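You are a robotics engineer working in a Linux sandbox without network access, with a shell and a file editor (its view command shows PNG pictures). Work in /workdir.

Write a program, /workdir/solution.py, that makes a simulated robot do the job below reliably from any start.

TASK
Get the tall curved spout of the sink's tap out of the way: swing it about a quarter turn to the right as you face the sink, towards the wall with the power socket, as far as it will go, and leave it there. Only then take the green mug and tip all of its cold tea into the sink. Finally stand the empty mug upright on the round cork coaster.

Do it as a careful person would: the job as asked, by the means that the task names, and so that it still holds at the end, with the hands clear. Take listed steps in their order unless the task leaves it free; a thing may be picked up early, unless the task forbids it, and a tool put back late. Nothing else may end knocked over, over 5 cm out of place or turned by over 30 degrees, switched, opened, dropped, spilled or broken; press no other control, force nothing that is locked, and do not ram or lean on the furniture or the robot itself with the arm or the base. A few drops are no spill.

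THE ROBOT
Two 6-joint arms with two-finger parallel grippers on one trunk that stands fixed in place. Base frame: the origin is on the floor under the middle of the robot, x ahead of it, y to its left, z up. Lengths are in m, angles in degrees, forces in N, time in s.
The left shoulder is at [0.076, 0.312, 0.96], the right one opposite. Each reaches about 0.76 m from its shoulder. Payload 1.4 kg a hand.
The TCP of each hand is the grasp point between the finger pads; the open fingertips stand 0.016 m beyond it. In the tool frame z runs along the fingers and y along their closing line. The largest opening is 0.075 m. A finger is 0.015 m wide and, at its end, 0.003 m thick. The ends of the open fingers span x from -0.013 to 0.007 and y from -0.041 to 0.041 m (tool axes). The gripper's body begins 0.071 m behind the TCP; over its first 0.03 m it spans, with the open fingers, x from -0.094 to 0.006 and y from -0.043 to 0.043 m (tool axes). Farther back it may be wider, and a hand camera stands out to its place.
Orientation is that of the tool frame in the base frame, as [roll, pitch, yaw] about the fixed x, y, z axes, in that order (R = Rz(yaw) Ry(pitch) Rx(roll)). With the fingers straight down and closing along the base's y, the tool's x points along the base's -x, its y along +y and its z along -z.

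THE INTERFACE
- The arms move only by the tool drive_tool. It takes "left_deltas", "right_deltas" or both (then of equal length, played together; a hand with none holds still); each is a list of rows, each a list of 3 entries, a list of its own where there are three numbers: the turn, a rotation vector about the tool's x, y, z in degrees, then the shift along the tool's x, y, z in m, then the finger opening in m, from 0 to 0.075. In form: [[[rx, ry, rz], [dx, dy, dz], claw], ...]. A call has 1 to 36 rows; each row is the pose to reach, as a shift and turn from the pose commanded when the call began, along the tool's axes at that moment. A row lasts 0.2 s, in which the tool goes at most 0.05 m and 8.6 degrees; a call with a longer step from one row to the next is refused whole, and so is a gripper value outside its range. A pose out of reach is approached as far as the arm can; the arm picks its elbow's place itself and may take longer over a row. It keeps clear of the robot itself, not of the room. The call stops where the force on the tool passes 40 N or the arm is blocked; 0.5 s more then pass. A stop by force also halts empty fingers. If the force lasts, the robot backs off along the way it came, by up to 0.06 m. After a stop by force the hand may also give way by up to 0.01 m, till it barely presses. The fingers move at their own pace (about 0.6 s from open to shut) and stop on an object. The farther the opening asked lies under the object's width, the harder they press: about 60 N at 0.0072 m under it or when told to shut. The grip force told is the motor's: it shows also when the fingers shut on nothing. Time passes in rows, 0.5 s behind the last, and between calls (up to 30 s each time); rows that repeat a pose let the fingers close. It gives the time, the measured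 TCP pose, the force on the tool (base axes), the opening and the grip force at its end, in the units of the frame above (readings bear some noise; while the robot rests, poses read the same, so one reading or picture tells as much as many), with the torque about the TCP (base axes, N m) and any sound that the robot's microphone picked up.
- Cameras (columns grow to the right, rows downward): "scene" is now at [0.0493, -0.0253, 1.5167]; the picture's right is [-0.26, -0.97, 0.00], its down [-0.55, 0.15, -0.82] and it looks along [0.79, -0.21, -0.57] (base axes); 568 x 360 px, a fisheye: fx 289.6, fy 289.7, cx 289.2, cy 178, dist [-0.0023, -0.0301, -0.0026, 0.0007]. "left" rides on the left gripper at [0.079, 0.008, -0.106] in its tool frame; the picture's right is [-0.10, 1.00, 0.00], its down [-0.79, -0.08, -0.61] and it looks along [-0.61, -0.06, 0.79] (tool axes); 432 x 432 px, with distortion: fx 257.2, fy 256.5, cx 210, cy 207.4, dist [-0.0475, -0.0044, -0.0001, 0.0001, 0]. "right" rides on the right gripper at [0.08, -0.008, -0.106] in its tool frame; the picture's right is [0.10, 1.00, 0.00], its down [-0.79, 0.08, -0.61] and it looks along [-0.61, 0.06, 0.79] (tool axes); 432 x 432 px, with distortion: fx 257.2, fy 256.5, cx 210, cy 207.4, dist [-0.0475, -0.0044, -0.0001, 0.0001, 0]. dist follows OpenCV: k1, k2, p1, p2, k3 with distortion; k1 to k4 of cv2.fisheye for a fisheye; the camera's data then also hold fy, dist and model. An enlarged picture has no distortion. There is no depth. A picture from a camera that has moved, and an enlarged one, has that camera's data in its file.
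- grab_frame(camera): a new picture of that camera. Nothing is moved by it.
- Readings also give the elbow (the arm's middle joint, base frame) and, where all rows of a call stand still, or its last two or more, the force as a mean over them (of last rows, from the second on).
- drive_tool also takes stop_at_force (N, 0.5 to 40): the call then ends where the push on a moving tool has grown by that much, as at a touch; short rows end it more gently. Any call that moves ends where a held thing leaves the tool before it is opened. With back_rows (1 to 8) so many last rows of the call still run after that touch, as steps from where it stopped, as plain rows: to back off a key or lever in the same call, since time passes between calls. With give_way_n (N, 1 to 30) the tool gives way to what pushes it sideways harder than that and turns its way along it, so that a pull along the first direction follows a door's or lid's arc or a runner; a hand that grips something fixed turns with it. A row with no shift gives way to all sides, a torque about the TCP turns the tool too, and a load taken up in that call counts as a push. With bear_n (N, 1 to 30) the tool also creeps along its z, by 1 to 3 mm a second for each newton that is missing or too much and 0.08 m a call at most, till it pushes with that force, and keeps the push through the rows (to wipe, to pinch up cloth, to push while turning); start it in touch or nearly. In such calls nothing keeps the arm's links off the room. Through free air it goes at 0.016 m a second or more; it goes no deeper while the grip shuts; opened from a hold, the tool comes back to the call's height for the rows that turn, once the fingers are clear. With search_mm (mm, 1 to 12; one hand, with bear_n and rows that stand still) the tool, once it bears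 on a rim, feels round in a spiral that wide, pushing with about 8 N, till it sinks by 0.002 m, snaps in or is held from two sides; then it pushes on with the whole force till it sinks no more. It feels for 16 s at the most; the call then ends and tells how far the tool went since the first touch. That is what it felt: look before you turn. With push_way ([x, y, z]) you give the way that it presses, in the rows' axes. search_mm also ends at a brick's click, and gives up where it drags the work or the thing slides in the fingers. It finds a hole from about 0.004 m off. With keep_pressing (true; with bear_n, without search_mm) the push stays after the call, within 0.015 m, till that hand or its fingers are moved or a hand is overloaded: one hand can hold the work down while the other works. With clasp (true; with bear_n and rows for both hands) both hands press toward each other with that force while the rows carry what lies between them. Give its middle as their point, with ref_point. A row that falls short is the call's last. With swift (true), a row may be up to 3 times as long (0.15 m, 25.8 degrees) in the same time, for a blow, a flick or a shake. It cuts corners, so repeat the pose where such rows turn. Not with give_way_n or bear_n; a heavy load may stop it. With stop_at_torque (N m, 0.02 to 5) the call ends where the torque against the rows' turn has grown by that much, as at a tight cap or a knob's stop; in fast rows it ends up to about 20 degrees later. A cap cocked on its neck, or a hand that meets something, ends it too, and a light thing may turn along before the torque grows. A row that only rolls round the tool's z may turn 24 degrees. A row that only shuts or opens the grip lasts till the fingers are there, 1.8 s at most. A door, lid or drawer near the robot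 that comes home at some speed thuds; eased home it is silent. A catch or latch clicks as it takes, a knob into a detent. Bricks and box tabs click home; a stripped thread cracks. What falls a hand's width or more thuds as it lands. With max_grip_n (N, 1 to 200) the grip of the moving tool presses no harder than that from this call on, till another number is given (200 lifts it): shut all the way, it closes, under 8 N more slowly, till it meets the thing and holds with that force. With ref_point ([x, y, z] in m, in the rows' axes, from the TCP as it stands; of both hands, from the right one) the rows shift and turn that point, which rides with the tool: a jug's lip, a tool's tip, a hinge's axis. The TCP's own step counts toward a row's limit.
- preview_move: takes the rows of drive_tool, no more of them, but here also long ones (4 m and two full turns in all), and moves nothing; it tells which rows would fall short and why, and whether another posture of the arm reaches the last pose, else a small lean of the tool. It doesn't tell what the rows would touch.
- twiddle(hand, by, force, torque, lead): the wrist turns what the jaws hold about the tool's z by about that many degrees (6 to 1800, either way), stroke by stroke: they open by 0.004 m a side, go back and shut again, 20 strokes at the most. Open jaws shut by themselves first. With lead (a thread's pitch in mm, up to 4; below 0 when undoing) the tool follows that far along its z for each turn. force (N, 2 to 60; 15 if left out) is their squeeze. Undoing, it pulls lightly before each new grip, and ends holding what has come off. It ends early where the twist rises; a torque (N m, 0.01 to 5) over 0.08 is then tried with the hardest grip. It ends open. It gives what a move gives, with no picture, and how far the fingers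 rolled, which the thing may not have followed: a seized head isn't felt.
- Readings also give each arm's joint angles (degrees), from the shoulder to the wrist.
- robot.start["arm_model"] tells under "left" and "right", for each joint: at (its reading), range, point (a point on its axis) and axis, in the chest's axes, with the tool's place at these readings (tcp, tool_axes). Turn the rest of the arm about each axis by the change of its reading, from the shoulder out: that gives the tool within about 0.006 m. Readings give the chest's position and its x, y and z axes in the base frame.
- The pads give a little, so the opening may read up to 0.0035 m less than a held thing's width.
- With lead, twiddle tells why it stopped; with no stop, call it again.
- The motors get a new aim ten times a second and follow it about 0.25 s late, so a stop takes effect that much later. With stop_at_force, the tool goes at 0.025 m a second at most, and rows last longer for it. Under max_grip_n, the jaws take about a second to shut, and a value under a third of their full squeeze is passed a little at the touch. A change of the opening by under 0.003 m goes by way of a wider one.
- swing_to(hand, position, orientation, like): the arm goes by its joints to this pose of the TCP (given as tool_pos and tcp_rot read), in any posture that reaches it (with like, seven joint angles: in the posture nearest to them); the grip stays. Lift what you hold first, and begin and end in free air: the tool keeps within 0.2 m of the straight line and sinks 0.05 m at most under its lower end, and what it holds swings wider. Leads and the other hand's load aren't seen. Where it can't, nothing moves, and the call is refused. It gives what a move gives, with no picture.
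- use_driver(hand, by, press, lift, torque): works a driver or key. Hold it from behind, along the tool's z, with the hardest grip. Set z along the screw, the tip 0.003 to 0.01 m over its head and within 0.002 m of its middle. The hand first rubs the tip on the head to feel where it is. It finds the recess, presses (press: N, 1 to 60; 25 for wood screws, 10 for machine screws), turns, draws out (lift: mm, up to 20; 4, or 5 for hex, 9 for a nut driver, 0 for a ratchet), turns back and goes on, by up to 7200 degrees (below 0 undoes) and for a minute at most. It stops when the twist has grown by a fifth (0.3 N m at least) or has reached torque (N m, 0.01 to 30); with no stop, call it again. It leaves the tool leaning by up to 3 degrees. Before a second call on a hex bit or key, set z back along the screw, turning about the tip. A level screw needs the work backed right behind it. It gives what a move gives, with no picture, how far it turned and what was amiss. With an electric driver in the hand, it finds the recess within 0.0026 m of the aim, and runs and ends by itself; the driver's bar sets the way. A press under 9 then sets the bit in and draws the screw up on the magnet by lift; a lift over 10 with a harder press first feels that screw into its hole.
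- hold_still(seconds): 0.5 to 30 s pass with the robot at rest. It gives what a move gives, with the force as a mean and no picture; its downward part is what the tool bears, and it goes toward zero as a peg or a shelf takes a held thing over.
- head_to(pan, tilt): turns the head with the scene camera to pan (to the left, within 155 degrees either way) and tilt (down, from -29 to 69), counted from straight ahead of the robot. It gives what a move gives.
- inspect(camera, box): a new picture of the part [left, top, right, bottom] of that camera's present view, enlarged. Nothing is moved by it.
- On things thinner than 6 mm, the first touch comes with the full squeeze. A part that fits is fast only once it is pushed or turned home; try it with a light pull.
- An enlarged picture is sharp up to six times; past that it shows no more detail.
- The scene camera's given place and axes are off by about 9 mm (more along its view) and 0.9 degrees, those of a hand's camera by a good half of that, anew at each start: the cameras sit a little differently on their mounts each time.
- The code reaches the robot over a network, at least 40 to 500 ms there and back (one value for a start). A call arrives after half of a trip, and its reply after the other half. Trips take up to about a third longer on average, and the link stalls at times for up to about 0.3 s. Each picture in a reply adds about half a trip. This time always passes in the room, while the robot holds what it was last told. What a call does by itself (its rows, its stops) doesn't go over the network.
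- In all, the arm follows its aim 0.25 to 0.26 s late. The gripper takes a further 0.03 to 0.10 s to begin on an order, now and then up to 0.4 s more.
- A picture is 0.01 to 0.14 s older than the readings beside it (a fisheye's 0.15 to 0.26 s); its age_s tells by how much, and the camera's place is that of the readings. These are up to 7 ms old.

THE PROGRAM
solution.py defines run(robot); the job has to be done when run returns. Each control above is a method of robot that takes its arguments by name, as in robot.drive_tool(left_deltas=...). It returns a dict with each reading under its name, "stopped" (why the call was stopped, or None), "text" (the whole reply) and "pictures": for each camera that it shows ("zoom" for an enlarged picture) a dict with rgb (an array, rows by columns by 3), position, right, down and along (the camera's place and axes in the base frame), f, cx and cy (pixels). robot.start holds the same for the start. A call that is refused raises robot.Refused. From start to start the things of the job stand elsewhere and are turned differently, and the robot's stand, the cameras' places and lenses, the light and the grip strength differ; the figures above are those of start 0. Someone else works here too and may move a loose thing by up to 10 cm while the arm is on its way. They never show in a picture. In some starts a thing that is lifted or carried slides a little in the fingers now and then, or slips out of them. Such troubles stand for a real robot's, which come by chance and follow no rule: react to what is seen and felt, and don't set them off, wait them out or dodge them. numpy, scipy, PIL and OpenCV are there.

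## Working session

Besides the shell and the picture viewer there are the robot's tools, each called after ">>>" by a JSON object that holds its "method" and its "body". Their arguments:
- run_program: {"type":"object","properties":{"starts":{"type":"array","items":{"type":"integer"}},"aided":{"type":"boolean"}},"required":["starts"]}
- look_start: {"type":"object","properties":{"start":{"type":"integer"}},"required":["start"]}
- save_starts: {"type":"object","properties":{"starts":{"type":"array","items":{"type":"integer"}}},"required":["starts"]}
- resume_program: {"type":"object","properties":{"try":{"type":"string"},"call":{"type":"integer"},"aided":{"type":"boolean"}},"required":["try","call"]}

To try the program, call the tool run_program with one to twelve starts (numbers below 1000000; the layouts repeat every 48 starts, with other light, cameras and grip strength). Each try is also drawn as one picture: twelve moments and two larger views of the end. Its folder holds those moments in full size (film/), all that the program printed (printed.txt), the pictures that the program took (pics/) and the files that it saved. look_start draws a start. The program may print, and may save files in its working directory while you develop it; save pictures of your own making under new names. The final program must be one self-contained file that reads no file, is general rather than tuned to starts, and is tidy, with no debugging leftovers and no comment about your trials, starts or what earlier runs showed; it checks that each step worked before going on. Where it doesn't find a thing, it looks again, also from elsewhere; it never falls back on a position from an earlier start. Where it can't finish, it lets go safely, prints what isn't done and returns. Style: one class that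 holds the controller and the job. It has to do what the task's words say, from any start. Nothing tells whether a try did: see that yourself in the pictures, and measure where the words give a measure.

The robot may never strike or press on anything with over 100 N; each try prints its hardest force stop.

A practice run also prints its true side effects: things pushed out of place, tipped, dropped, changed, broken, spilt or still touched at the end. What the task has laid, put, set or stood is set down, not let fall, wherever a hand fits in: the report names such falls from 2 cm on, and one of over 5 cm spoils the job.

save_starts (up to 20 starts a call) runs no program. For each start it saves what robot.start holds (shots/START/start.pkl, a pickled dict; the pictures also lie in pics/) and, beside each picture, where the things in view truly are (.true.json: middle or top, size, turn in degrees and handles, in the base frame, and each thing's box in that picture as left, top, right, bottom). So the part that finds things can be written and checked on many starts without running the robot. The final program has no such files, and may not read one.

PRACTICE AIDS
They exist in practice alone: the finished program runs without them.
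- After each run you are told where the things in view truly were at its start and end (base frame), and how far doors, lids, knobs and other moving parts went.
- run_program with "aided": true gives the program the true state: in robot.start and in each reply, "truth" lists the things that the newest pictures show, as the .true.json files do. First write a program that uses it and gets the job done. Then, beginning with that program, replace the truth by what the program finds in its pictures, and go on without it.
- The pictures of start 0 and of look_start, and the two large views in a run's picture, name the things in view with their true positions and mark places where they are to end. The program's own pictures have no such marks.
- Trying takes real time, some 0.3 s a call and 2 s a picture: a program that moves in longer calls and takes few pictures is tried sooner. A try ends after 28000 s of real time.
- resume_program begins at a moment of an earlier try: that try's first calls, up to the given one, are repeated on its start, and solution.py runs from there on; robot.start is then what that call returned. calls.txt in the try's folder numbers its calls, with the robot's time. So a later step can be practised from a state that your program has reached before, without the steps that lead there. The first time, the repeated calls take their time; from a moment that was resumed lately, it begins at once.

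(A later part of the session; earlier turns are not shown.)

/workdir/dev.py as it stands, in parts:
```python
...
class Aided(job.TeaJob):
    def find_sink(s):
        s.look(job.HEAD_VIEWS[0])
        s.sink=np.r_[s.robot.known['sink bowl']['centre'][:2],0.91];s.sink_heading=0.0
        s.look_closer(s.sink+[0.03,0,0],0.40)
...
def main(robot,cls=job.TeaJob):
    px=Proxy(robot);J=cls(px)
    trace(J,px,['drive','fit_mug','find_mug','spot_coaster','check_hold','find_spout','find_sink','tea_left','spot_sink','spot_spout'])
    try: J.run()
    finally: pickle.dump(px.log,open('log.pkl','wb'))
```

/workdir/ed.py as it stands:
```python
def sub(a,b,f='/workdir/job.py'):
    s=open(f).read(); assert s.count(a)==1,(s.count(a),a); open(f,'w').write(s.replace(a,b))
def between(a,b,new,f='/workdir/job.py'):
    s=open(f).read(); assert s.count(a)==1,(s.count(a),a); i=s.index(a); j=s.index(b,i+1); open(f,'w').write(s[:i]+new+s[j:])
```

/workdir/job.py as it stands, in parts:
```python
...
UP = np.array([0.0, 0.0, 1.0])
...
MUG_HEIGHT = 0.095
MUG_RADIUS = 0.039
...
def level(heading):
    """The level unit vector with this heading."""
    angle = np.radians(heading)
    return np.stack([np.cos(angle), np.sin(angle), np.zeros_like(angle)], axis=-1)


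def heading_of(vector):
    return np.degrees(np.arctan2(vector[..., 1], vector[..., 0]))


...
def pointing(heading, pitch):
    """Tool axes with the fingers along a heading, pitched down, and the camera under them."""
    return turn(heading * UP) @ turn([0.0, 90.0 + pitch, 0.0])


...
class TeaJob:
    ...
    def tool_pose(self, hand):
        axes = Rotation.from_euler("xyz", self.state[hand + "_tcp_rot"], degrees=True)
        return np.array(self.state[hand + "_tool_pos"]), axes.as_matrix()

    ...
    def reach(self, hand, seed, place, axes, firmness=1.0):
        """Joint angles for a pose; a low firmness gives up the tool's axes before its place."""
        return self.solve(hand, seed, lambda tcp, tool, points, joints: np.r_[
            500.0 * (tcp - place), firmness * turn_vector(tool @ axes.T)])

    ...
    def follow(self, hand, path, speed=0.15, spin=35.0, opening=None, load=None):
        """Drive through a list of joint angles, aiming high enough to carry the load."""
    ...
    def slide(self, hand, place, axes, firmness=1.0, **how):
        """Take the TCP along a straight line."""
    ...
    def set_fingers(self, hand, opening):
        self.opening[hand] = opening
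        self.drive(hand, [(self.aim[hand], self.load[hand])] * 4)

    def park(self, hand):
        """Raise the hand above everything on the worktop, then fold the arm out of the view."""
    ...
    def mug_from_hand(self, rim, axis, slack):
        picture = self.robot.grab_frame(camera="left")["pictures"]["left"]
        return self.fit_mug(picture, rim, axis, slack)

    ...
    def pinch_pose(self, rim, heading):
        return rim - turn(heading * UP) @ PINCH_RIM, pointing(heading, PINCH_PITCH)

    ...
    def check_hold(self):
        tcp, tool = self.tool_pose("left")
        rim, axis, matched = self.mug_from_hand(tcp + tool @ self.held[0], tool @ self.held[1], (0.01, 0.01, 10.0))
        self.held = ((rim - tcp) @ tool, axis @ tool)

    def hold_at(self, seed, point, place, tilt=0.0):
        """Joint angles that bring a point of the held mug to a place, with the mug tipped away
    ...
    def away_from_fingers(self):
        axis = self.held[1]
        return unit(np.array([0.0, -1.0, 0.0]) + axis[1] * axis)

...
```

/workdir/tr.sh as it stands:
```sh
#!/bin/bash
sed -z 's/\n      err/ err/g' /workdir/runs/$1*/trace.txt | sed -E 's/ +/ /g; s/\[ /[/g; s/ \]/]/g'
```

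View /workdir/v/a.png

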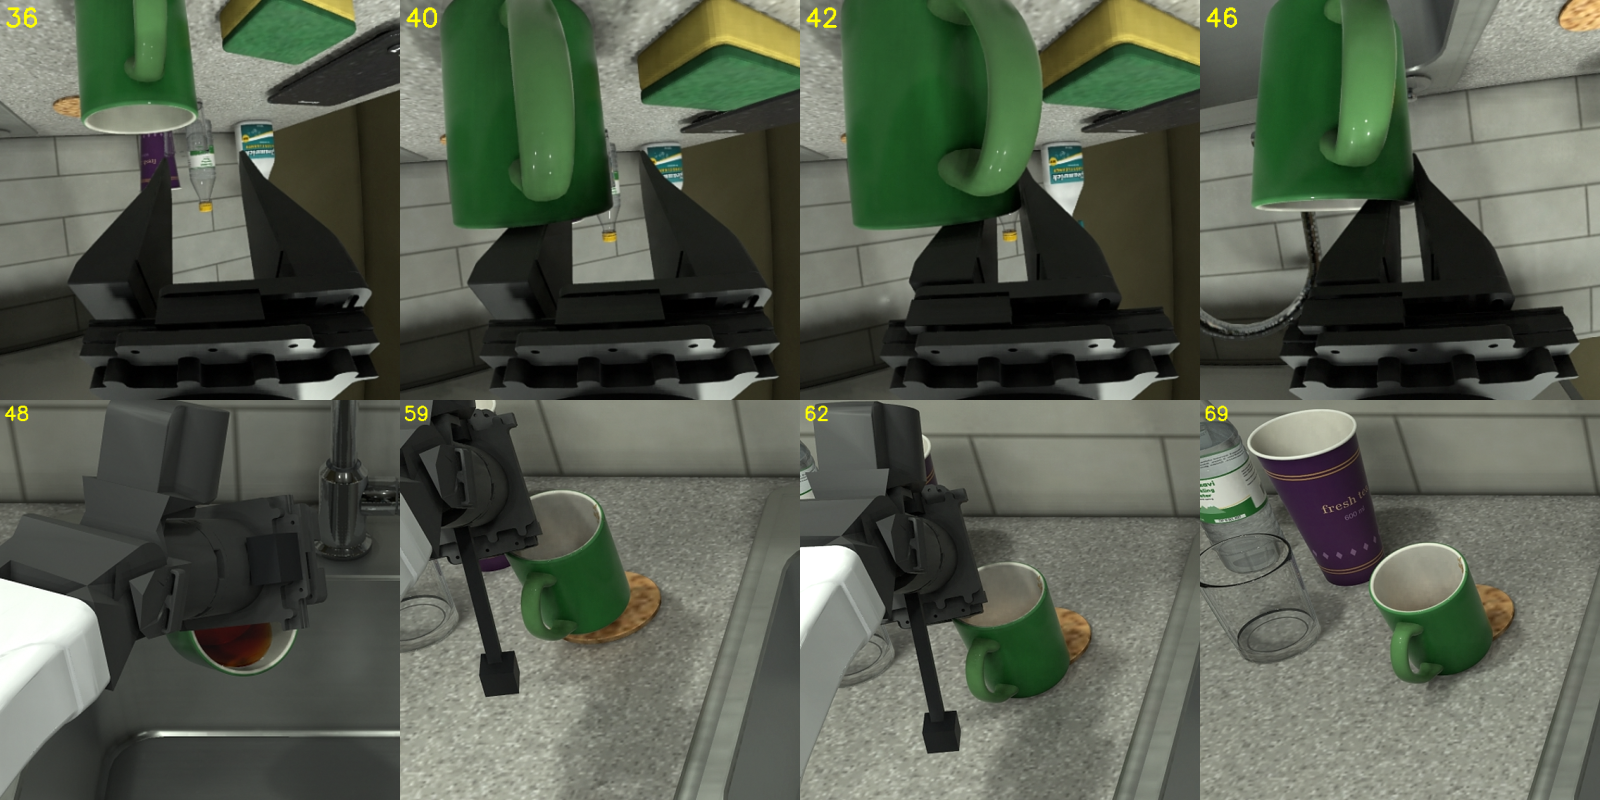

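```bash
cd /workdir; cat > study.py <<'E'
import sys; sys.path.insert(0,'/workdir')
import dev,job,pickle,numpy as np
from job import *
PARAMS=[]
class S(dev.Aided):
    def held_s(s):
        s.check_hold();R=pointing(0,job.PINCH_PITCH)
        return f"{(R@s.held[0]*1000).round().astype(int)}{np.degrees(R@s.held[1])[:2].round().astype(int)}w{s.state['left_width']*1000:.1f}"
    def run(s):
        for h in s.arms: s.park(h)
        s.find_sink()
        for th,f,d in PARAMS:
            job.PINCH_PITCH=th;job.PINCH_RIM=np.array([f/1000,-0.033,d/1000])
            m=s.robot.known['mug'];rim=np.array(m['centre'])-0.019*level(m['yaw']);rim[2]=1.005;home=rim.copy();y0=m['yaw']
            heading=heading_of(rim-s.arms['left']['points'][0])+10
            place,axes=s.pinch_pose(rim,heading)
            s.follow('left',[s.reach('left',np.array([0,-15,120,20,90,0.]),place+0.07*UP-0.02*level(heading),axes)],opening=0.04)
            for rise in (0.03,0,0):
                rim,axis,_=s.mug_from_hand(rim,UP,(0.025,0.015,4.0))
                s.slide('left',s.sent['left'][0]+s.pinch_pose(rim,heading)[0]+rise*UP-s.tool_pose('left')[0],axes,speed=0.05)
            tcp,tool=s.tool_pose('left');s.held=((rim-tcp)@tool,axis@tool);o=[s.held_s()]
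            s.set_fingers('left',0.0);o.append(s.held_s());o.append(f"dyaw {s.robot.known['mug']['yaw']-y0}");q0=s.aim['left']
            s.slide('left',s.sent['left'][0]+0.06*UP,axes,speed=0.05,load=3.5);o.append(s.held_s());q1=s.aim['left']
            spot=s.sink+[-0.03,0.11,0];lip=s.held[0]+MUG_RADIUS*s.away_from_fingers();j=q1;path=[]
            for tilt in range(0,121,10):
                j=s.hold_at(j,lip,spot+np.interp(tilt,[0,70,90,120],[0.15,0.09,0.09,0.125])*UP,tilt);path.append(j)
            s.follow('left',path[:1]);s.follow('left',path);s.state=s.robot.hold_still(seconds=3);o.append(s.held_s())
            s.follow('left',path[::-1]);s.follow('left',[q1]);o.append(s.held_s())
            foot=s.held[0]-MUG_HEIGHT*s.held[1]
            s.follow('left',[s.hold_at(q1,foot,np.array([0.42,0.22,0.91]))],speed=0.04);s.follow('left',[s.aim['left']],load=0.0)
            s.set_fingers('left',0.035);s.slide('left',s.sent['left'][0]+0.07*UP,s.sent['left'][1])
            print((th,f,d),*o,file=open('res.txt','a'))
E
cat > solution.py <<'E'
import sys; sys.path.insert(0,'/workdir')
import dev,study
study.PARAMS+=[(31,-6,16),(31,-6,10),(31,0,10),(31,0,16),(31,-12,16),(31,-10,22),(40,-3,12),(40,-3,20),(40,-10,20),(24,-8,12),(24,-12,18)]
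def run(robot): dev.main(robot,study.S)
E
```

```text
(no output)
```

>>> {"method": "run_program", "body": {"starts": [8], "aided": true}}

```text
start 8: the program ran to its end; ended at 513 s after 263 calls; force stops 0; side effects: counter sink tap spout was not taken as far as it goes; picture: runs/011_start8/film.png
truly, at the start (base frame, m): tap spout middle [0.811, -0.137, 1.182], turned to -30.0 degrees (shut 0.0, open 60.0); mug middle [0.389, 0.208, 0.957], turned -46.0 degrees; sink bowl middle [0.644, -0.176, 0.752], turned -90.0 degrees; coaster top [0.648, 0.154, 0.916], turned -174.0 degrees; kitchen scale tare button middle [0.442, 0.525, 0.929], slid to -0.0 (shut 0.0, open 0.002); sponge middle [0.448, 0.38, 0.926]; kitchen scale middle [0.528, 0.58, 0.919], turned -90.0 degrees; tumbler middle [0.597, 0.37, 0.956], turned -90.0 degrees; tap lever middle [0.878, -0.235, 0.982], turned to -0.0 degrees (shut 0.0, open 40.0); top service counter drawer middle [0.575, 0.493, 0.779], slid to 0.0 (shut 0.0, open 0.475); mug middle [0.488, -0.74, 0.957], turned -120.0 degrees
truly, at the end (base frame, m): tap spout middle [0.811, -0.137, 1.182], turned to -30.0 degrees (shut 0.0, open 60.0); mug middle [0.425, 0.211, 0.957], turned -128.0 degrees; sink bowl middle [0.644, -0.176, 0.752], turned -90.0 degrees; coaster top [0.648, 0.154, 0.916], turned -174.0 degrees; sponge middle [0.448, 0.38, 0.926]; tumbler middle [0.597, 0.37, 0.956], turned -90.0 degrees; coaster middle [0.648, 0.154, 0.913], turned -174.0 degrees; kitchen scale middle [0.528, 0.58, 0.919], turned -90.0 degrees; mug middle [0.488, -0.74, 0.957], turned -120.0 degrees; clean paper cup middle [0.808, 0.34, 0.987], turned -110.0 degrees; top service counter drawer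 middle [0.575, 0.493, 0.779], slid to 0.0 (shut 0.0, open 0.475); lid middle [0.828, 0.45, 1.12], turned -90.0 degrees; water bottle middle [0.828, 0.45, 1.016], turned -90.0 degrees
truly, parts that move: tap spout turns from 0 (shut) to 60 (open) degrees: -30 at the start, -30 to -30 on the way, -30 at the end; kitchen scale tare button slides from 0 (shut) to 2 (open) mm: -0 at the start, -0 to -0 on the way, -0 at the end; tap lever turns from 0 (shut) to 40 (open) degrees: -0 at the start, -0 to -0 on the way, -0 at the end; top service counter drawer slides from 0 (shut) to 475 (open) mm: 0 at the start, 0 to 0 on the way, 0 at the end; second service counter drawer slides from 0 (shut) to 475 (open) mm: 0 at the start, 0 to 0 on the way, 0 at the end; spray bottle trigger turns from 0 (shut) to 20 (open) degrees: -0 at the start, -0 to -0 on the way, -0 at the end
```

```bash
cd /workdir; cat runs/011*/res.txt | sed -E 's/ +/ /g'
```

```text
(31, -6, 16) [ -6 -33 15][2 1]w39.9 [-12 -33 14][1 0]w11.0 dyaw -13.0 [-10 -34 12][-3 -2]w9.4 [-10 -32 12][-7 -1]w8.5 [ -6 -36 9][-12 -2]w7.4
(31, -6, 10) [ -6 -31 10][1 3]w40.1 [ -8 -33 10][-1 2]w8.8 dyaw -3.0 [ -7 -34 9][-2 0]w7.8 [ -4 -34 6][-12 -2]w6.0 [ -4 -36 5][-12 -2]w6.0
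(31, 0, 10) [ 0 -30 11][1 2]w39.8 [ -8 -34 10][-1 2]w9.3 dyaw -11.0 [ -5 -37 16][-3 3]w0.0 [ -5 -37 16][-3 3]w0.0 [ -4 -38 16][-3 2]w0.0
(31, 0, 16) [ -3 -33 13][4 0]w39.9 [-12 -32 12][1 1]w11.3 dyaw -12.0 [ -9 -34 10][-4 -2]w8.4 [ -9 -34 10][-4 -2]w0.2 [ 33 -45 -17][-20 2]w0.2
(31, -12, 16) [-12 -33 16][2 1]w40.2 [-14 -32 15][2 0]w12.9 dyaw -2.0 [-12 -33 12][-3 -2]w9.6 [-14 -32 13][-8 -2]w8.7 [-19 -34 9][-16 -1]w8.1
(31, -10, 22) [-13 -30 17][4 2]w39.9 [-13 -31 15][1 1]w13.3 dyaw -2.0 [-13 -32 15][1 0]w13.2 [-16 -30 15][-2 0]w12.7 [-11 -33 13][-5 -1]w10.5
(40, -3, 12) [ -5 -31 14][2 2]w40.2 [ -8 -34 15][0 1]w8.6 dyaw -5.0 [-14 -33 14][-5 0]w8.4 [-10 -33 14][-6 -2]w7.7 [ -6 -35 10][-11 -1]w6.5
(40, -3, 20) [ -3 -31 21][3 2]w39.5 [-10 -33 21][1 1]w11.4 dyaw -11.0 [-11 -32 21][0 1]w11.2 [-12 -31 23][-1 0]w11.1 [-12 -34 20][-8 1]w8.6
(40, -10, 20) [-11 -30 22][3 2]w39.7 [-11 -32 23][2 1]w11.3 dyaw -2.0 [ -2 -35 3][1 1]w5.8 [ -2 -34 4][1 0]w5.7 [ 0 -36 2][1 1]w5.7
(24, -8, 12) [-11 -30 10][3 3]w40.0 [-12 -32 9][0 0]w11.2 dyaw -3.0 [ -8 -35 7][ 0 -2]w9.4 [ -9 -32 7][ 0 -1]w9.3 [ -7 -35 6][-5 -2]w8.6
(24, -12, 18) [-18 -29 11][6 2]w40.5 [-13 -31 10][3 0]w14.1 dyaw 5.0 [ -9 -34 7][-1 -2]w10.3 [ -9 -31 7][-1 0]w10.5 [ -8 -35 6][-9 -1]w8.2
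```

```bash
cd /workdir; ./tr.sh 011 | grep -v "fit_mug\|held \[" | awk '$1>=62 && $1<=100' | cut -c1-330;  ./tr.sh 011 | grep -v "fit_mug\|held \[" | awk '$1>=202 && $1<=207' | cut -c1-260
```

```text
63 slide l t 115.7 [0.434 0.254 0.998] w 0.0398 q [9 -16 132 5 97 4] [0.445, 0.206, 0.957] 0 0.91 err [-0. -1. 3.] 0.0
65 set_fingers l t 117.5 [0.437 0.254 1.] w 0.0093 q [9 -16 132 4 96 4] [0.439, 0.201, 0.959] 3 0.909 err [3. -2. 6.] 0.0
67 slide l t 120.9 [0.443 0.254 1.073] w 0.0 q [9 -18 119 15 97 4] [0.456, 0.27, 0.957] 0 0.91 stopped in row 11 (left hand): the held thing left the tool; the commanded pose is now the measured one ['stopped in row 11 (left hand): the held thing left the tool; the commanded pose is now the measured one'] err [-0. -0. 0.] 0.0
69 l t 125.0 [0.631 0.013 1.05] w 0.0 q [30 48 38 35 103 7] [0.456, 0.27, 0.957] 0 0.91 err [-1. 2. 6.] 0.0
70 l t 130.4 [0.592 -0.074 1.12] w 0.0 q [37 44 89 -61 82 -115] [0.456, 0.27, 0.957] 0 0.91 err [1. 3. 10.] 0.0
73 l t 139.6 [0.632 0.007 1.036] w 0.0 q [30 50 38 35 104 7] [0.456, 0.27, 0.957] 0 0.91 err [-1. -3. -8.] 0.0
74 l t 143.2 [0.444 0.254 1.072] w 0.0 q [9 -17 119 16 97 4] [0.456, 0.27, 0.957] 0 0.91 err [1. -0. -1.] 0.0
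76 l t 147.0 [0.44 0.258 1.009] w 0.0 q [5 -16 130 5 85 -6] [0.456, 0.27, 0.957] 0 0.91 err [9. 2. 19.] 0.0
77 l t 148.3 [0.44 0.258 1.009] w 0.0 q [5 -16 130 5 85 -6] [0.456, 0.27, 0.957] 0 0.91 err [9. 2. 19.] 0.0
78 set_fingers l t 150.1 [0.441 0.258 1.008] w 0.035 q [5 -16 130 5 85 -6] [0.454, 0.261, 0.96] 11 0.9 err [9. 2. 18.] 0.0
79 slide l t 152.0 [0.432 0.258 1.055] w 0.035 q [5 -16 117 23 85 -6] [0.457, 0.27, 0.957] 0 0.91 err [1. 2. -5.] 0.0
80 l t 154.0 [0.426 0.315 1.058] w 0.0399 q [0 -19 120 20 96 4] [0.457, 0.27, 0.957] 0 0.91 err [1. -2. -1.] 0.0
82 slide l t 156.3 [0.441 0.319 1.029] w 0.0399 q [-1 -16 125 12 96 4] [0.457, 0.27, 0.957] 0 0.91 err [0. -1. 4.] 0.0
84 slide l t 158.6 [0.444 0.319 0.996] w 0.0399 q [-1 -14 132 2 96 4] [0.457, 0.27, 0.957] 0 0.91 err [3. -1. 8.] 0.0
86 slide l t 160.3 [0.446 0.319 0.996] w 0.0399 q [-1 -14 133 1 96 4] [0.457, 0.27, 0.957] 0 0.91 err [6. -0. 11.] 0.0
88 set_fingers l t 162.1 [0.446 0.319 0.997] w 0.0113 q [-1 -14 133 0 96 4] [0.449, 0.266, 0.959] 2 0.91 err [7. -1. 12.] 0.0
90 slide l t 165.1 [0.44 0.32 1.043] w 0.0084 q [-1 -16 122 16 96 4] [0.45, 0.271, 0.999] 5 0.946 err [1. 1. -2.] 3.5
92 l t 168.2 [0.593 0.169 1.111] w 0.0002 q [16 19 74 24 101 9] [0.545, 0.268, 0.957] 0 0.91 stopped in row 11 (left hand): the held thing left the tool; the commanded pose is now the measured one ['stopped in row 11 (left hand): the held thing left the tool; the commanded pose is now the measured one'] err [0. -1. 0.] 0.0
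93 l t 174.9 [0.591 -0.075 1.122] w 0.0002 q [37 43 89 -59 84 -112] [0.545, 0.268, 0.957] 0 0.91 err [1. 6. 19.] 0.0
96 l t 184.0 [0.629 0.008 1.046] w 0.0002 q [30 49 37 36 105 13] [0.545, 0.268, 0.957] 0 0.91 err [0. -0. -0.] 0.0
97 l t 188.1 [0.439 0.322 1.048] w 0.0002 q [-1 -16 121 17 96 4] [0.545, 0.268, 0.957] 0 0.91 err [-1. 2. 3.] 0.0
99 l t 191.3 [0.408 0.273 1.038] w 0.0002 q [3 -8 105 45 85 -11] [0.545, 0.268, 0.957] 0 0.91 err [-1. 4. 4.] 0.0
100 l t 192.7 [0.408 0.273 1.038] w 0.0002 q [3 -8 105 45 85 -11] [0.545, 0.268, 0.957] 0 0.91 err [-1. 4. 4.] 0.0
203 set_fingers l t 389.0 [0.436 0.256 0.988] w 0.0113 q [8 -10 125 15 95 5] [0.414, 0.211, 0.958] 1 0.909 err [-0. 1. 7.] 0.0
205 slide l t 392.1 [0.436 0.258 1.042] w 0.0058 q [9 -11 113 28 96 4] [0.429, 0.209, 0.989] 3 0.939 err [-0. 2. 1.] 3.5
207 l t 396.1 [0.618 0.02 1.072] w 0.0058 q [30 46 36 40 106 12] [0.611, -0.03, 1.018] 8 0.961 err [-1. 6. 18.] 3.5
```

```bash
cd /workdir; python3 - <<'E'
from ed import *
sub("            s.follow('left',path[:1]);s.follow","            s.follow('left',path[:1])\n            if s.state['left_width']<0.002: print((th,f,d),*o,'LOST',file=open('res.txt','a'));s.park('left');continue\n            o.append(s.held_s());s.follow",'/workdir/study.py')
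E
cat > solution.py <<'E'
import sys; sys.path.insert(0,'/workdir')
import dev,study
study.PARAMS+=[(31,-12,16),(31,-8,11),(40,-8,15),(40,-11,22),(50,-6,22),(50,-8,30)]
def run(robot): dev.main(robot,study.S)
E
```

```text
(no output)
```

>>> {"method": "run_program", "body": {"starts": [13,21,25], "aided": true}}

```text
start 13: the program ran to its end; ended at 356 s after 154 calls; force stops 0; side effects: counter sink tap spout was not taken as far as it goes; picture: runs/012_start13/film.png
truly, at the start (base frame, m): tap spout middle [0.811, -0.137, 1.182], turned to -30.0 degrees (shut 0.0, open 60.0); mug middle [0.398, 0.247, 0.957], turned 1.0 degrees; sink bowl middle [0.644, -0.176, 0.752], turned -90.0 degrees; coaster top [0.687, 0.199, 0.916], turned -73.0 degrees; kitchen scale tare button middle [0.442, 0.525, 0.929], slid to -0.0 (shut 0.0, open 0.002); sponge middle [0.448, 0.38, 0.926]; kitchen scale middle [0.528, 0.58, 0.919], turned -90.0 degrees; tap lever middle [0.878, -0.235, 0.982], turned to -0.0 degrees (shut 0.0, open 40.0); tumbler middle [0.628, 0.424, 0.956], turned -90.0 degrees; top service counter drawer middle [0.575, 0.493, 0.779], slid to 0.0 (shut 0.0, open 0.475); mug middle [0.488, -0.74, 0.957], turned -120.0 degrees
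truly, at the end (base frame, m): tap spout middle [0.811, -0.137, 1.182], turned to -30.0 degrees (shut 0.0, open 60.0); mug middle [0.428, 0.219, 0.957], turned 7.0 degrees; sink bowl middle [0.644, -0.176, 0.752], turned -90.0 degrees; coaster top [0.687, 0.199, 0.916], turned -73.0 degrees; sponge middle [0.448, 0.38, 0.926]; tumbler middle [0.628, 0.424, 0.956], turned -90.0 degrees; coaster middle [0.687, 0.199, 0.913], turned -73.0 degrees; kitchen scale middle [0.528, 0.58, 0.919], turned -90.0 degrees; mug middle [0.488, -0.74, 0.957], turned -120.0 degrees; top service counter drawer middle [0.575, 0.493, 0.779], slid to 0.0 (shut 0.0, open 0.475); clean paper cup middle [0.808, 0.34, 0.987], turned -110.0 degrees; water bottle middle [0.828, 0.45, 1.016], turned -90.0 degrees
truly, parts that move: tap spout turns from 0 (shut) to 60 (open) degrees: -30 at the start, -30 to -30 on the way, -30 at the end; kitchen scale tare button slides from 0 (shut) to 2 (open) mm: -0 at the start, -0 to -0 on the way, -0 at the end; tap lever turns from 0 (shut) to 40 (open) degrees: -0 at the start, -0 to -0 on the way, -0 at the end; top service counter drawer slides from 0 (shut) to 475 (open) mm: 0 at the start, 0 to 0 on the way, 0 at the end; second service counter drawer slides from 0 (shut) to 475 (open) mm: 0 at the start, 0 to 0 on the way, 0 at the end

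start 21: the program ran to its end; ended at 352 s after 154 calls; force stops 0; side effects: counter sink tap spout was not taken as far as it goes; picture: runs/012_start21/film.png
truly, at the start (base frame, m): tap spout middle [0.811, -0.137, 1.182], turned to -30.0 degrees (shut 0.0, open 60.0); mug middle [0.386, 0.19, 0.957], turned -39.0 degrees; sink bowl middle [0.644, -0.176, 0.752], turned -90.0 degrees; coaster top [0.597, 0.179, 0.916], turned 24.0 degrees; kitchen scale tare button middle [0.442, 0.525, 0.929], slid to -0.0 (shut 0.0, open 0.002); sponge middle [0.448, 0.38, 0.926]; kitchen scale middle [0.528, 0.58, 0.919], turned -90.0 degrees; tap lever middle [0.878, -0.235, 0.982], turned to -0.0 degrees (shut 0.0, open 40.0); tumbler middle [0.628, 0.408, 0.956], turned -90.0 degrees; top service counter drawer middle [0.575, 0.493, 0.779], slid to 0.0 (shut 0.0, open 0.475); mug middle [0.488, -0.74, 0.957], turned -120.0 degrees
truly, at the end (base frame, m): tap spout middle [0.811, -0.137, 1.182], turned to -30.0 degrees (shut 0.0, open 60.0); mug middle [0.429, 0.207, 0.957], turned -49.0 degrees; sink bowl middle [0.644, -0.176, 0.752], turned -90.0 degrees; coaster top [0.597, 0.179, 0.916], turned 24.0 degrees; sponge middle [0.448, 0.38, 0.926]; coaster middle [0.597, 0.179, 0.913], turned 24.0 degrees; tumbler middle [0.628, 0.408, 0.956], turned -90.0 degrees; kitchen scale middle [0.528, 0.58, 0.919], turned -90.0 degrees; mug middle [0.488, -0.74, 0.957], turned -120.0 degrees; top service counter drawer middle [0.575, 0.493, 0.779], slid to 0.0 (shut 0.0, open 0.475); clean paper cup middle [0.808, 0.34, 0.987], turned -110.0 degrees; water bottle middle [0.828, 0.45, 1.016], turned -90.0 degrees
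truly, parts that move: tap spout turns from 0 (shut) to 60 (open) degrees: -30 at the start, -30 to -30 on the way, -30 at the end; kitchen scale tare button slides from 0 (shut) to 2 (open) mm: -0 at the start, -0 to -0 on the way, -0 at the end; tap lever turns from 0 (shut) to 40 (open) degrees: -0 at the start, -0 to -0 on the way, -0 at the end; top service counter drawer slides from 0 (shut) to 475 (open) mm: 0 at the start, 0 to 0 on the way, 0 at the end; second service counter drawer slides from 0 (shut) to 475 (open) mm: 0 at the start, 0 to 0 on the way, 0 at the end

start 25: the program ran to its end; ended at 332 s after 154 calls; force stops 0; side effects: counter sink tap spout was not taken as far as it goes; picture: runs/012_start25/film.png
truly, at the start (base frame, m): tap spout middle [0.811, -0.137, 1.182], turned to -30.0 degrees (shut 0.0, open 60.0); mug middle [0.404, 0.224, 0.957], turned -40.0 degrees; sink bowl middle [0.644, -0.176, 0.752], turned -90.0 degrees; coaster top [0.627, 0.16, 0.916], turned -79.0 degrees; kitchen scale tare button middle [0.442, 0.525, 0.929], slid to -0.0 (shut 0.0, open 0.002); sponge middle [0.448, 0.38, 0.926]; kitchen scale middle [0.528, 0.58, 0.919], turned -90.0 degrees; tap lever middle [0.878, -0.235, 0.982], turned to -0.0 degrees (shut 0.0, open 40.0); top service counter drawer middle [0.575, 0.493, 0.779], slid to 0.0 (shut 0.0, open 0.475); tumbler middle [0.628, 0.331, 0.956], turned -90.0 degrees; mug middle [0.488, -0.74, 0.957], turned -120.0 degrees
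truly, at the end (base frame, m): tap spout middle [0.811, -0.137, 1.182], turned to -30.0 degrees (shut 0.0, open 60.0); mug middle [0.421, 0.206, 0.957], turned -60.0 degrees; sink bowl middle [0.644, -0.176, 0.752], turned -90.0 degrees; coaster top [0.627, 0.16, 0.916], turned -79.0 degrees; sponge middle [0.448, 0.38, 0.926]; tumbler middle [0.628, 0.331, 0.956], turned -90.0 degrees; coaster middle [0.627, 0.16, 0.913], turned -79.0 degrees; kitchen scale middle [0.528, 0.58, 0.919], turned -90.0 degrees; mug middle [0.488, -0.74, 0.957], turned -120.0 degrees; top service counter drawer middle [0.575, 0.493, 0.779], slid to 0.0 (shut 0.0, open 0.475); clean paper cup middle [0.808, 0.34, 0.987], turned -110.0 degrees; water bottle middle [0.828, 0.45, 1.016], turned -90.0 degrees
truly, parts that move: tap spout turns from 0 (shut) to 60 (open) degrees: -30 at the start, -30 to -30 on the way, -30 at the end; kitchen scale tare button slides from 0 (shut) to 2 (open) mm: -0 at the start, -0 to -0 on the way, -0 at the end; tap lever turns from 0 (shut) to 40 (open) degrees: -0 at the start, -0 to -0 on the way, -0 at the end; top service counter drawer slides from 0 (shut) to 475 (open) mm: 0 at the start, 0 to 0 on the way, 0 at the end; second service counter drawer slides from 0 (shut) to 475 (open) mm: 0 at the start, 0 to 0 on the way, 0 at the end
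```

```bash
cd /workdir; cat runs/01[234]*/res.txt | sed -E 's/ +/ /g'
```

```text
(31, -12, 16) [-13 -33 16][ 6 -6]w40.2 [ -7 -32 15][-7 1]w11.5 dyaw 18.0 [ -6 -33 14][-7 0]w11.3 [ -5 -33 12][-6 0]w11.3 [-10 -32 15][-9 1]w10.8 [ -6 -33 15][-8 0]w10.6
(31, -8, 11) [ -7 -35 13][ 6 -5]w39.8 [ -4 -33 11][-2 0]w10.7 dyaw 9.0 [ 0 -35 10][-9 1]w7.4 [ 0 -35 10][-8 0]w7.4 [ -5 -33 10][-10 0]w7.4 [ 0 -34 10][-9 1]w7.4
(40, -8, 15) [ -7 -33 16][ 6 -5]w39.6 [ -6 -33 18][ 6 -4]w13.5 dyaw 1.0 [ -5 -34 17][-3 0]w9.1 [ -3 -34 15][-2 -1]w9.1 [ -8 -33 17][-4 -1]w9.1 [ -5 -33 16][-3 0]w9.1
(40, -11, 22) [-10 -34 25][ 5 -5]w40.0 [ -4 -36 23][-10 0]w8.7 dyaw 14.0 [ -8 -34 24][-12 1]w8.7 [ -8 -34 24][-11 1]w8.7 [-12 -33 25][-13 0]w8.7 [ -8 -34 24][-12 1]w8.7
(50, -6, 22) [ -1 -36 25][ 6 -5]w39.7 [ -3 -33 26][ 6 -1]w11.7 dyaw -3.0 [ -5 -32 27][4 1]w11.4 [ -4 -32 26][5 0]w11.4 [ -8 -31 28][3 0]w11.3 [ -5 -32 27][3 1]w11.4
(50, -8, 30) [ -7 -34 31][ 6 -5]w40.3 [ -4 -33 32][ 4 -1]w12.4 dyaw 6.0 [ -5 -32 33][3 1]w12.4 [ -5 -32 32][4 0]w12.4 [ -9 -31 34][1 0]w12.4 [ -6 -31 33][2 1]w12.3
(31, -12, 16) [-13 -33 16][3 1]w40.2 [ -8 -31 17][ 2 -1]w14.7 dyaw 7.0 [ -5 -33 15][-2 -1]w11.8 [ -4 -33 15][ 0 -1]w11.7 [ -6 -30 17][-3 0]w11.4 [ -5 -33 15][-3 0]w11.1
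(31, -8, 11) [ -7 -33 12][2 1]w39.9 [ -5 -32 12][1 1]w9.9 dyaw 2.0 [ -5 -33 11][ 1 -1]w9.4 [ -2 -35 11][ 3 -3]w9.4 [ -5 -31 12][ 1 -2]w9.3 [ -4 -33 10][ 0 -2]w9.3
(40, -8, 15) [ -7 -34 14][3 0]w40.4 [ -2 -33 13][ 3 -1]w8.9 dyaw 9.0 [ -2 -33 13][ 2 -1]w8.8 [ -1 -34 12][ 3 -2]w8.7 [ -3 -32 15][ 1 -2]w8.7 [ -2 -33 12][ 2 -1]w8.7
(40, -11, 22) [-12 -34 23][3 0]w39.6 [ -8 -30 24][ 2 -1]w13.2 dyaw 1.0 [ -9 -32 22][-8 0]w9.2 [ -8 -32 22][-7 0]w9.1 [ -8 -31 24][-7 -1]w9.1 [ -8 -33 21][-7 -1]w9.1
(50, -6, 22) [ -7 -32 26][ 3 -1]w40.0 [ -5 -31 26][0 0]w9.6 dyaw 6.0 [ -4 -32 26][1 1]w9.5 [ -4 -31 27][2 1]w9.5 [ -4 -30 29][1 0]w9.0 [ -3 -33 25][ 0 -1]w8.2
(50, -8, 30) [ -7 -34 35][2 0]w40.5 [ -5 -31 35][ 3 -1]w12.9 dyaw 0.0 [ -6 -30 35][2 0]w12.7 [ -5 -32 34][4 0]w12.7 [ -8 -28 37][1 0]w12.6 [ -6 -30 35][2 0]w12.4
(31, -12, 16) [-11 -33 14][5 0]w40.3 [ -6 -32 11][ 0 -2]w12.4 dyaw 8.0 [ -4 -33 9][-6 -2]w9.7 [ -4 -33 9][-6 -2]w9.6 [ -6 -32 10][-7 -2]w9.3 [ -3 -33 9][-7 -2]w9.3
(31, -8, 11) [ -6 -33 12][5 0]w40.3 [ -6 -30 10][ 2 -1]w13.5 dyaw 2.0 [ -3 -33 7][-4 -2]w9.6 [ -2 -33 6][-2 -2]w9.6 [ -4 -32 7][-3 -2]w9.5 [ -3 -32 7][-4 -2]w9.5
(40, -8, 15) [ -7 -33 16][5 0]w40.5 [ -5 -31 15][ 5 -1]w12.9 dyaw 1.0 [ -5 -33 13][-3 -2]w9.4 [ -4 -33 13][-2 -1]w9.4 [ -6 -32 15][-3 -2]w9.3 [ -6 -32 13][-4 -1]w9.3
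(40, -11, 22) [-10 -34 23][5 0]w40.2 [ -8 -33 21][-7 -1]w10.2 dyaw 7.0 [ -8 -34 20][-9 -2]w9.4 [ -8 -33 20][-9 -1]w9.4 [-11 -32 22][-11 -1]w9.2 [ -8 -33 21][-10 -1]w9.2
(50, -6, 22) [ -9 -31 27][0 2]w40.1 [-10 -28 26][0 2]w13.3 dyaw -3.0 [-10 -28 26][0 1]w12.7 [ -8 -28 27][2 2]w12.7 [ -7 -29 27][ 4 -1]w12.5 [ -5 -31 26][3 0]w12.4
(50, -8, 30) [ -4 -37 31][ 6 -1]w39.8 [ -6 -31 30][ 4 -1]w14.1 dyaw -4.0 [ -7 -30 31][3 0]w14.1 [ -6 -30 30][4 0]w14.0 [ -9 -29 32][ 3 -1]w13.6 [ -6 -32 30][-5 1]w9.2
```

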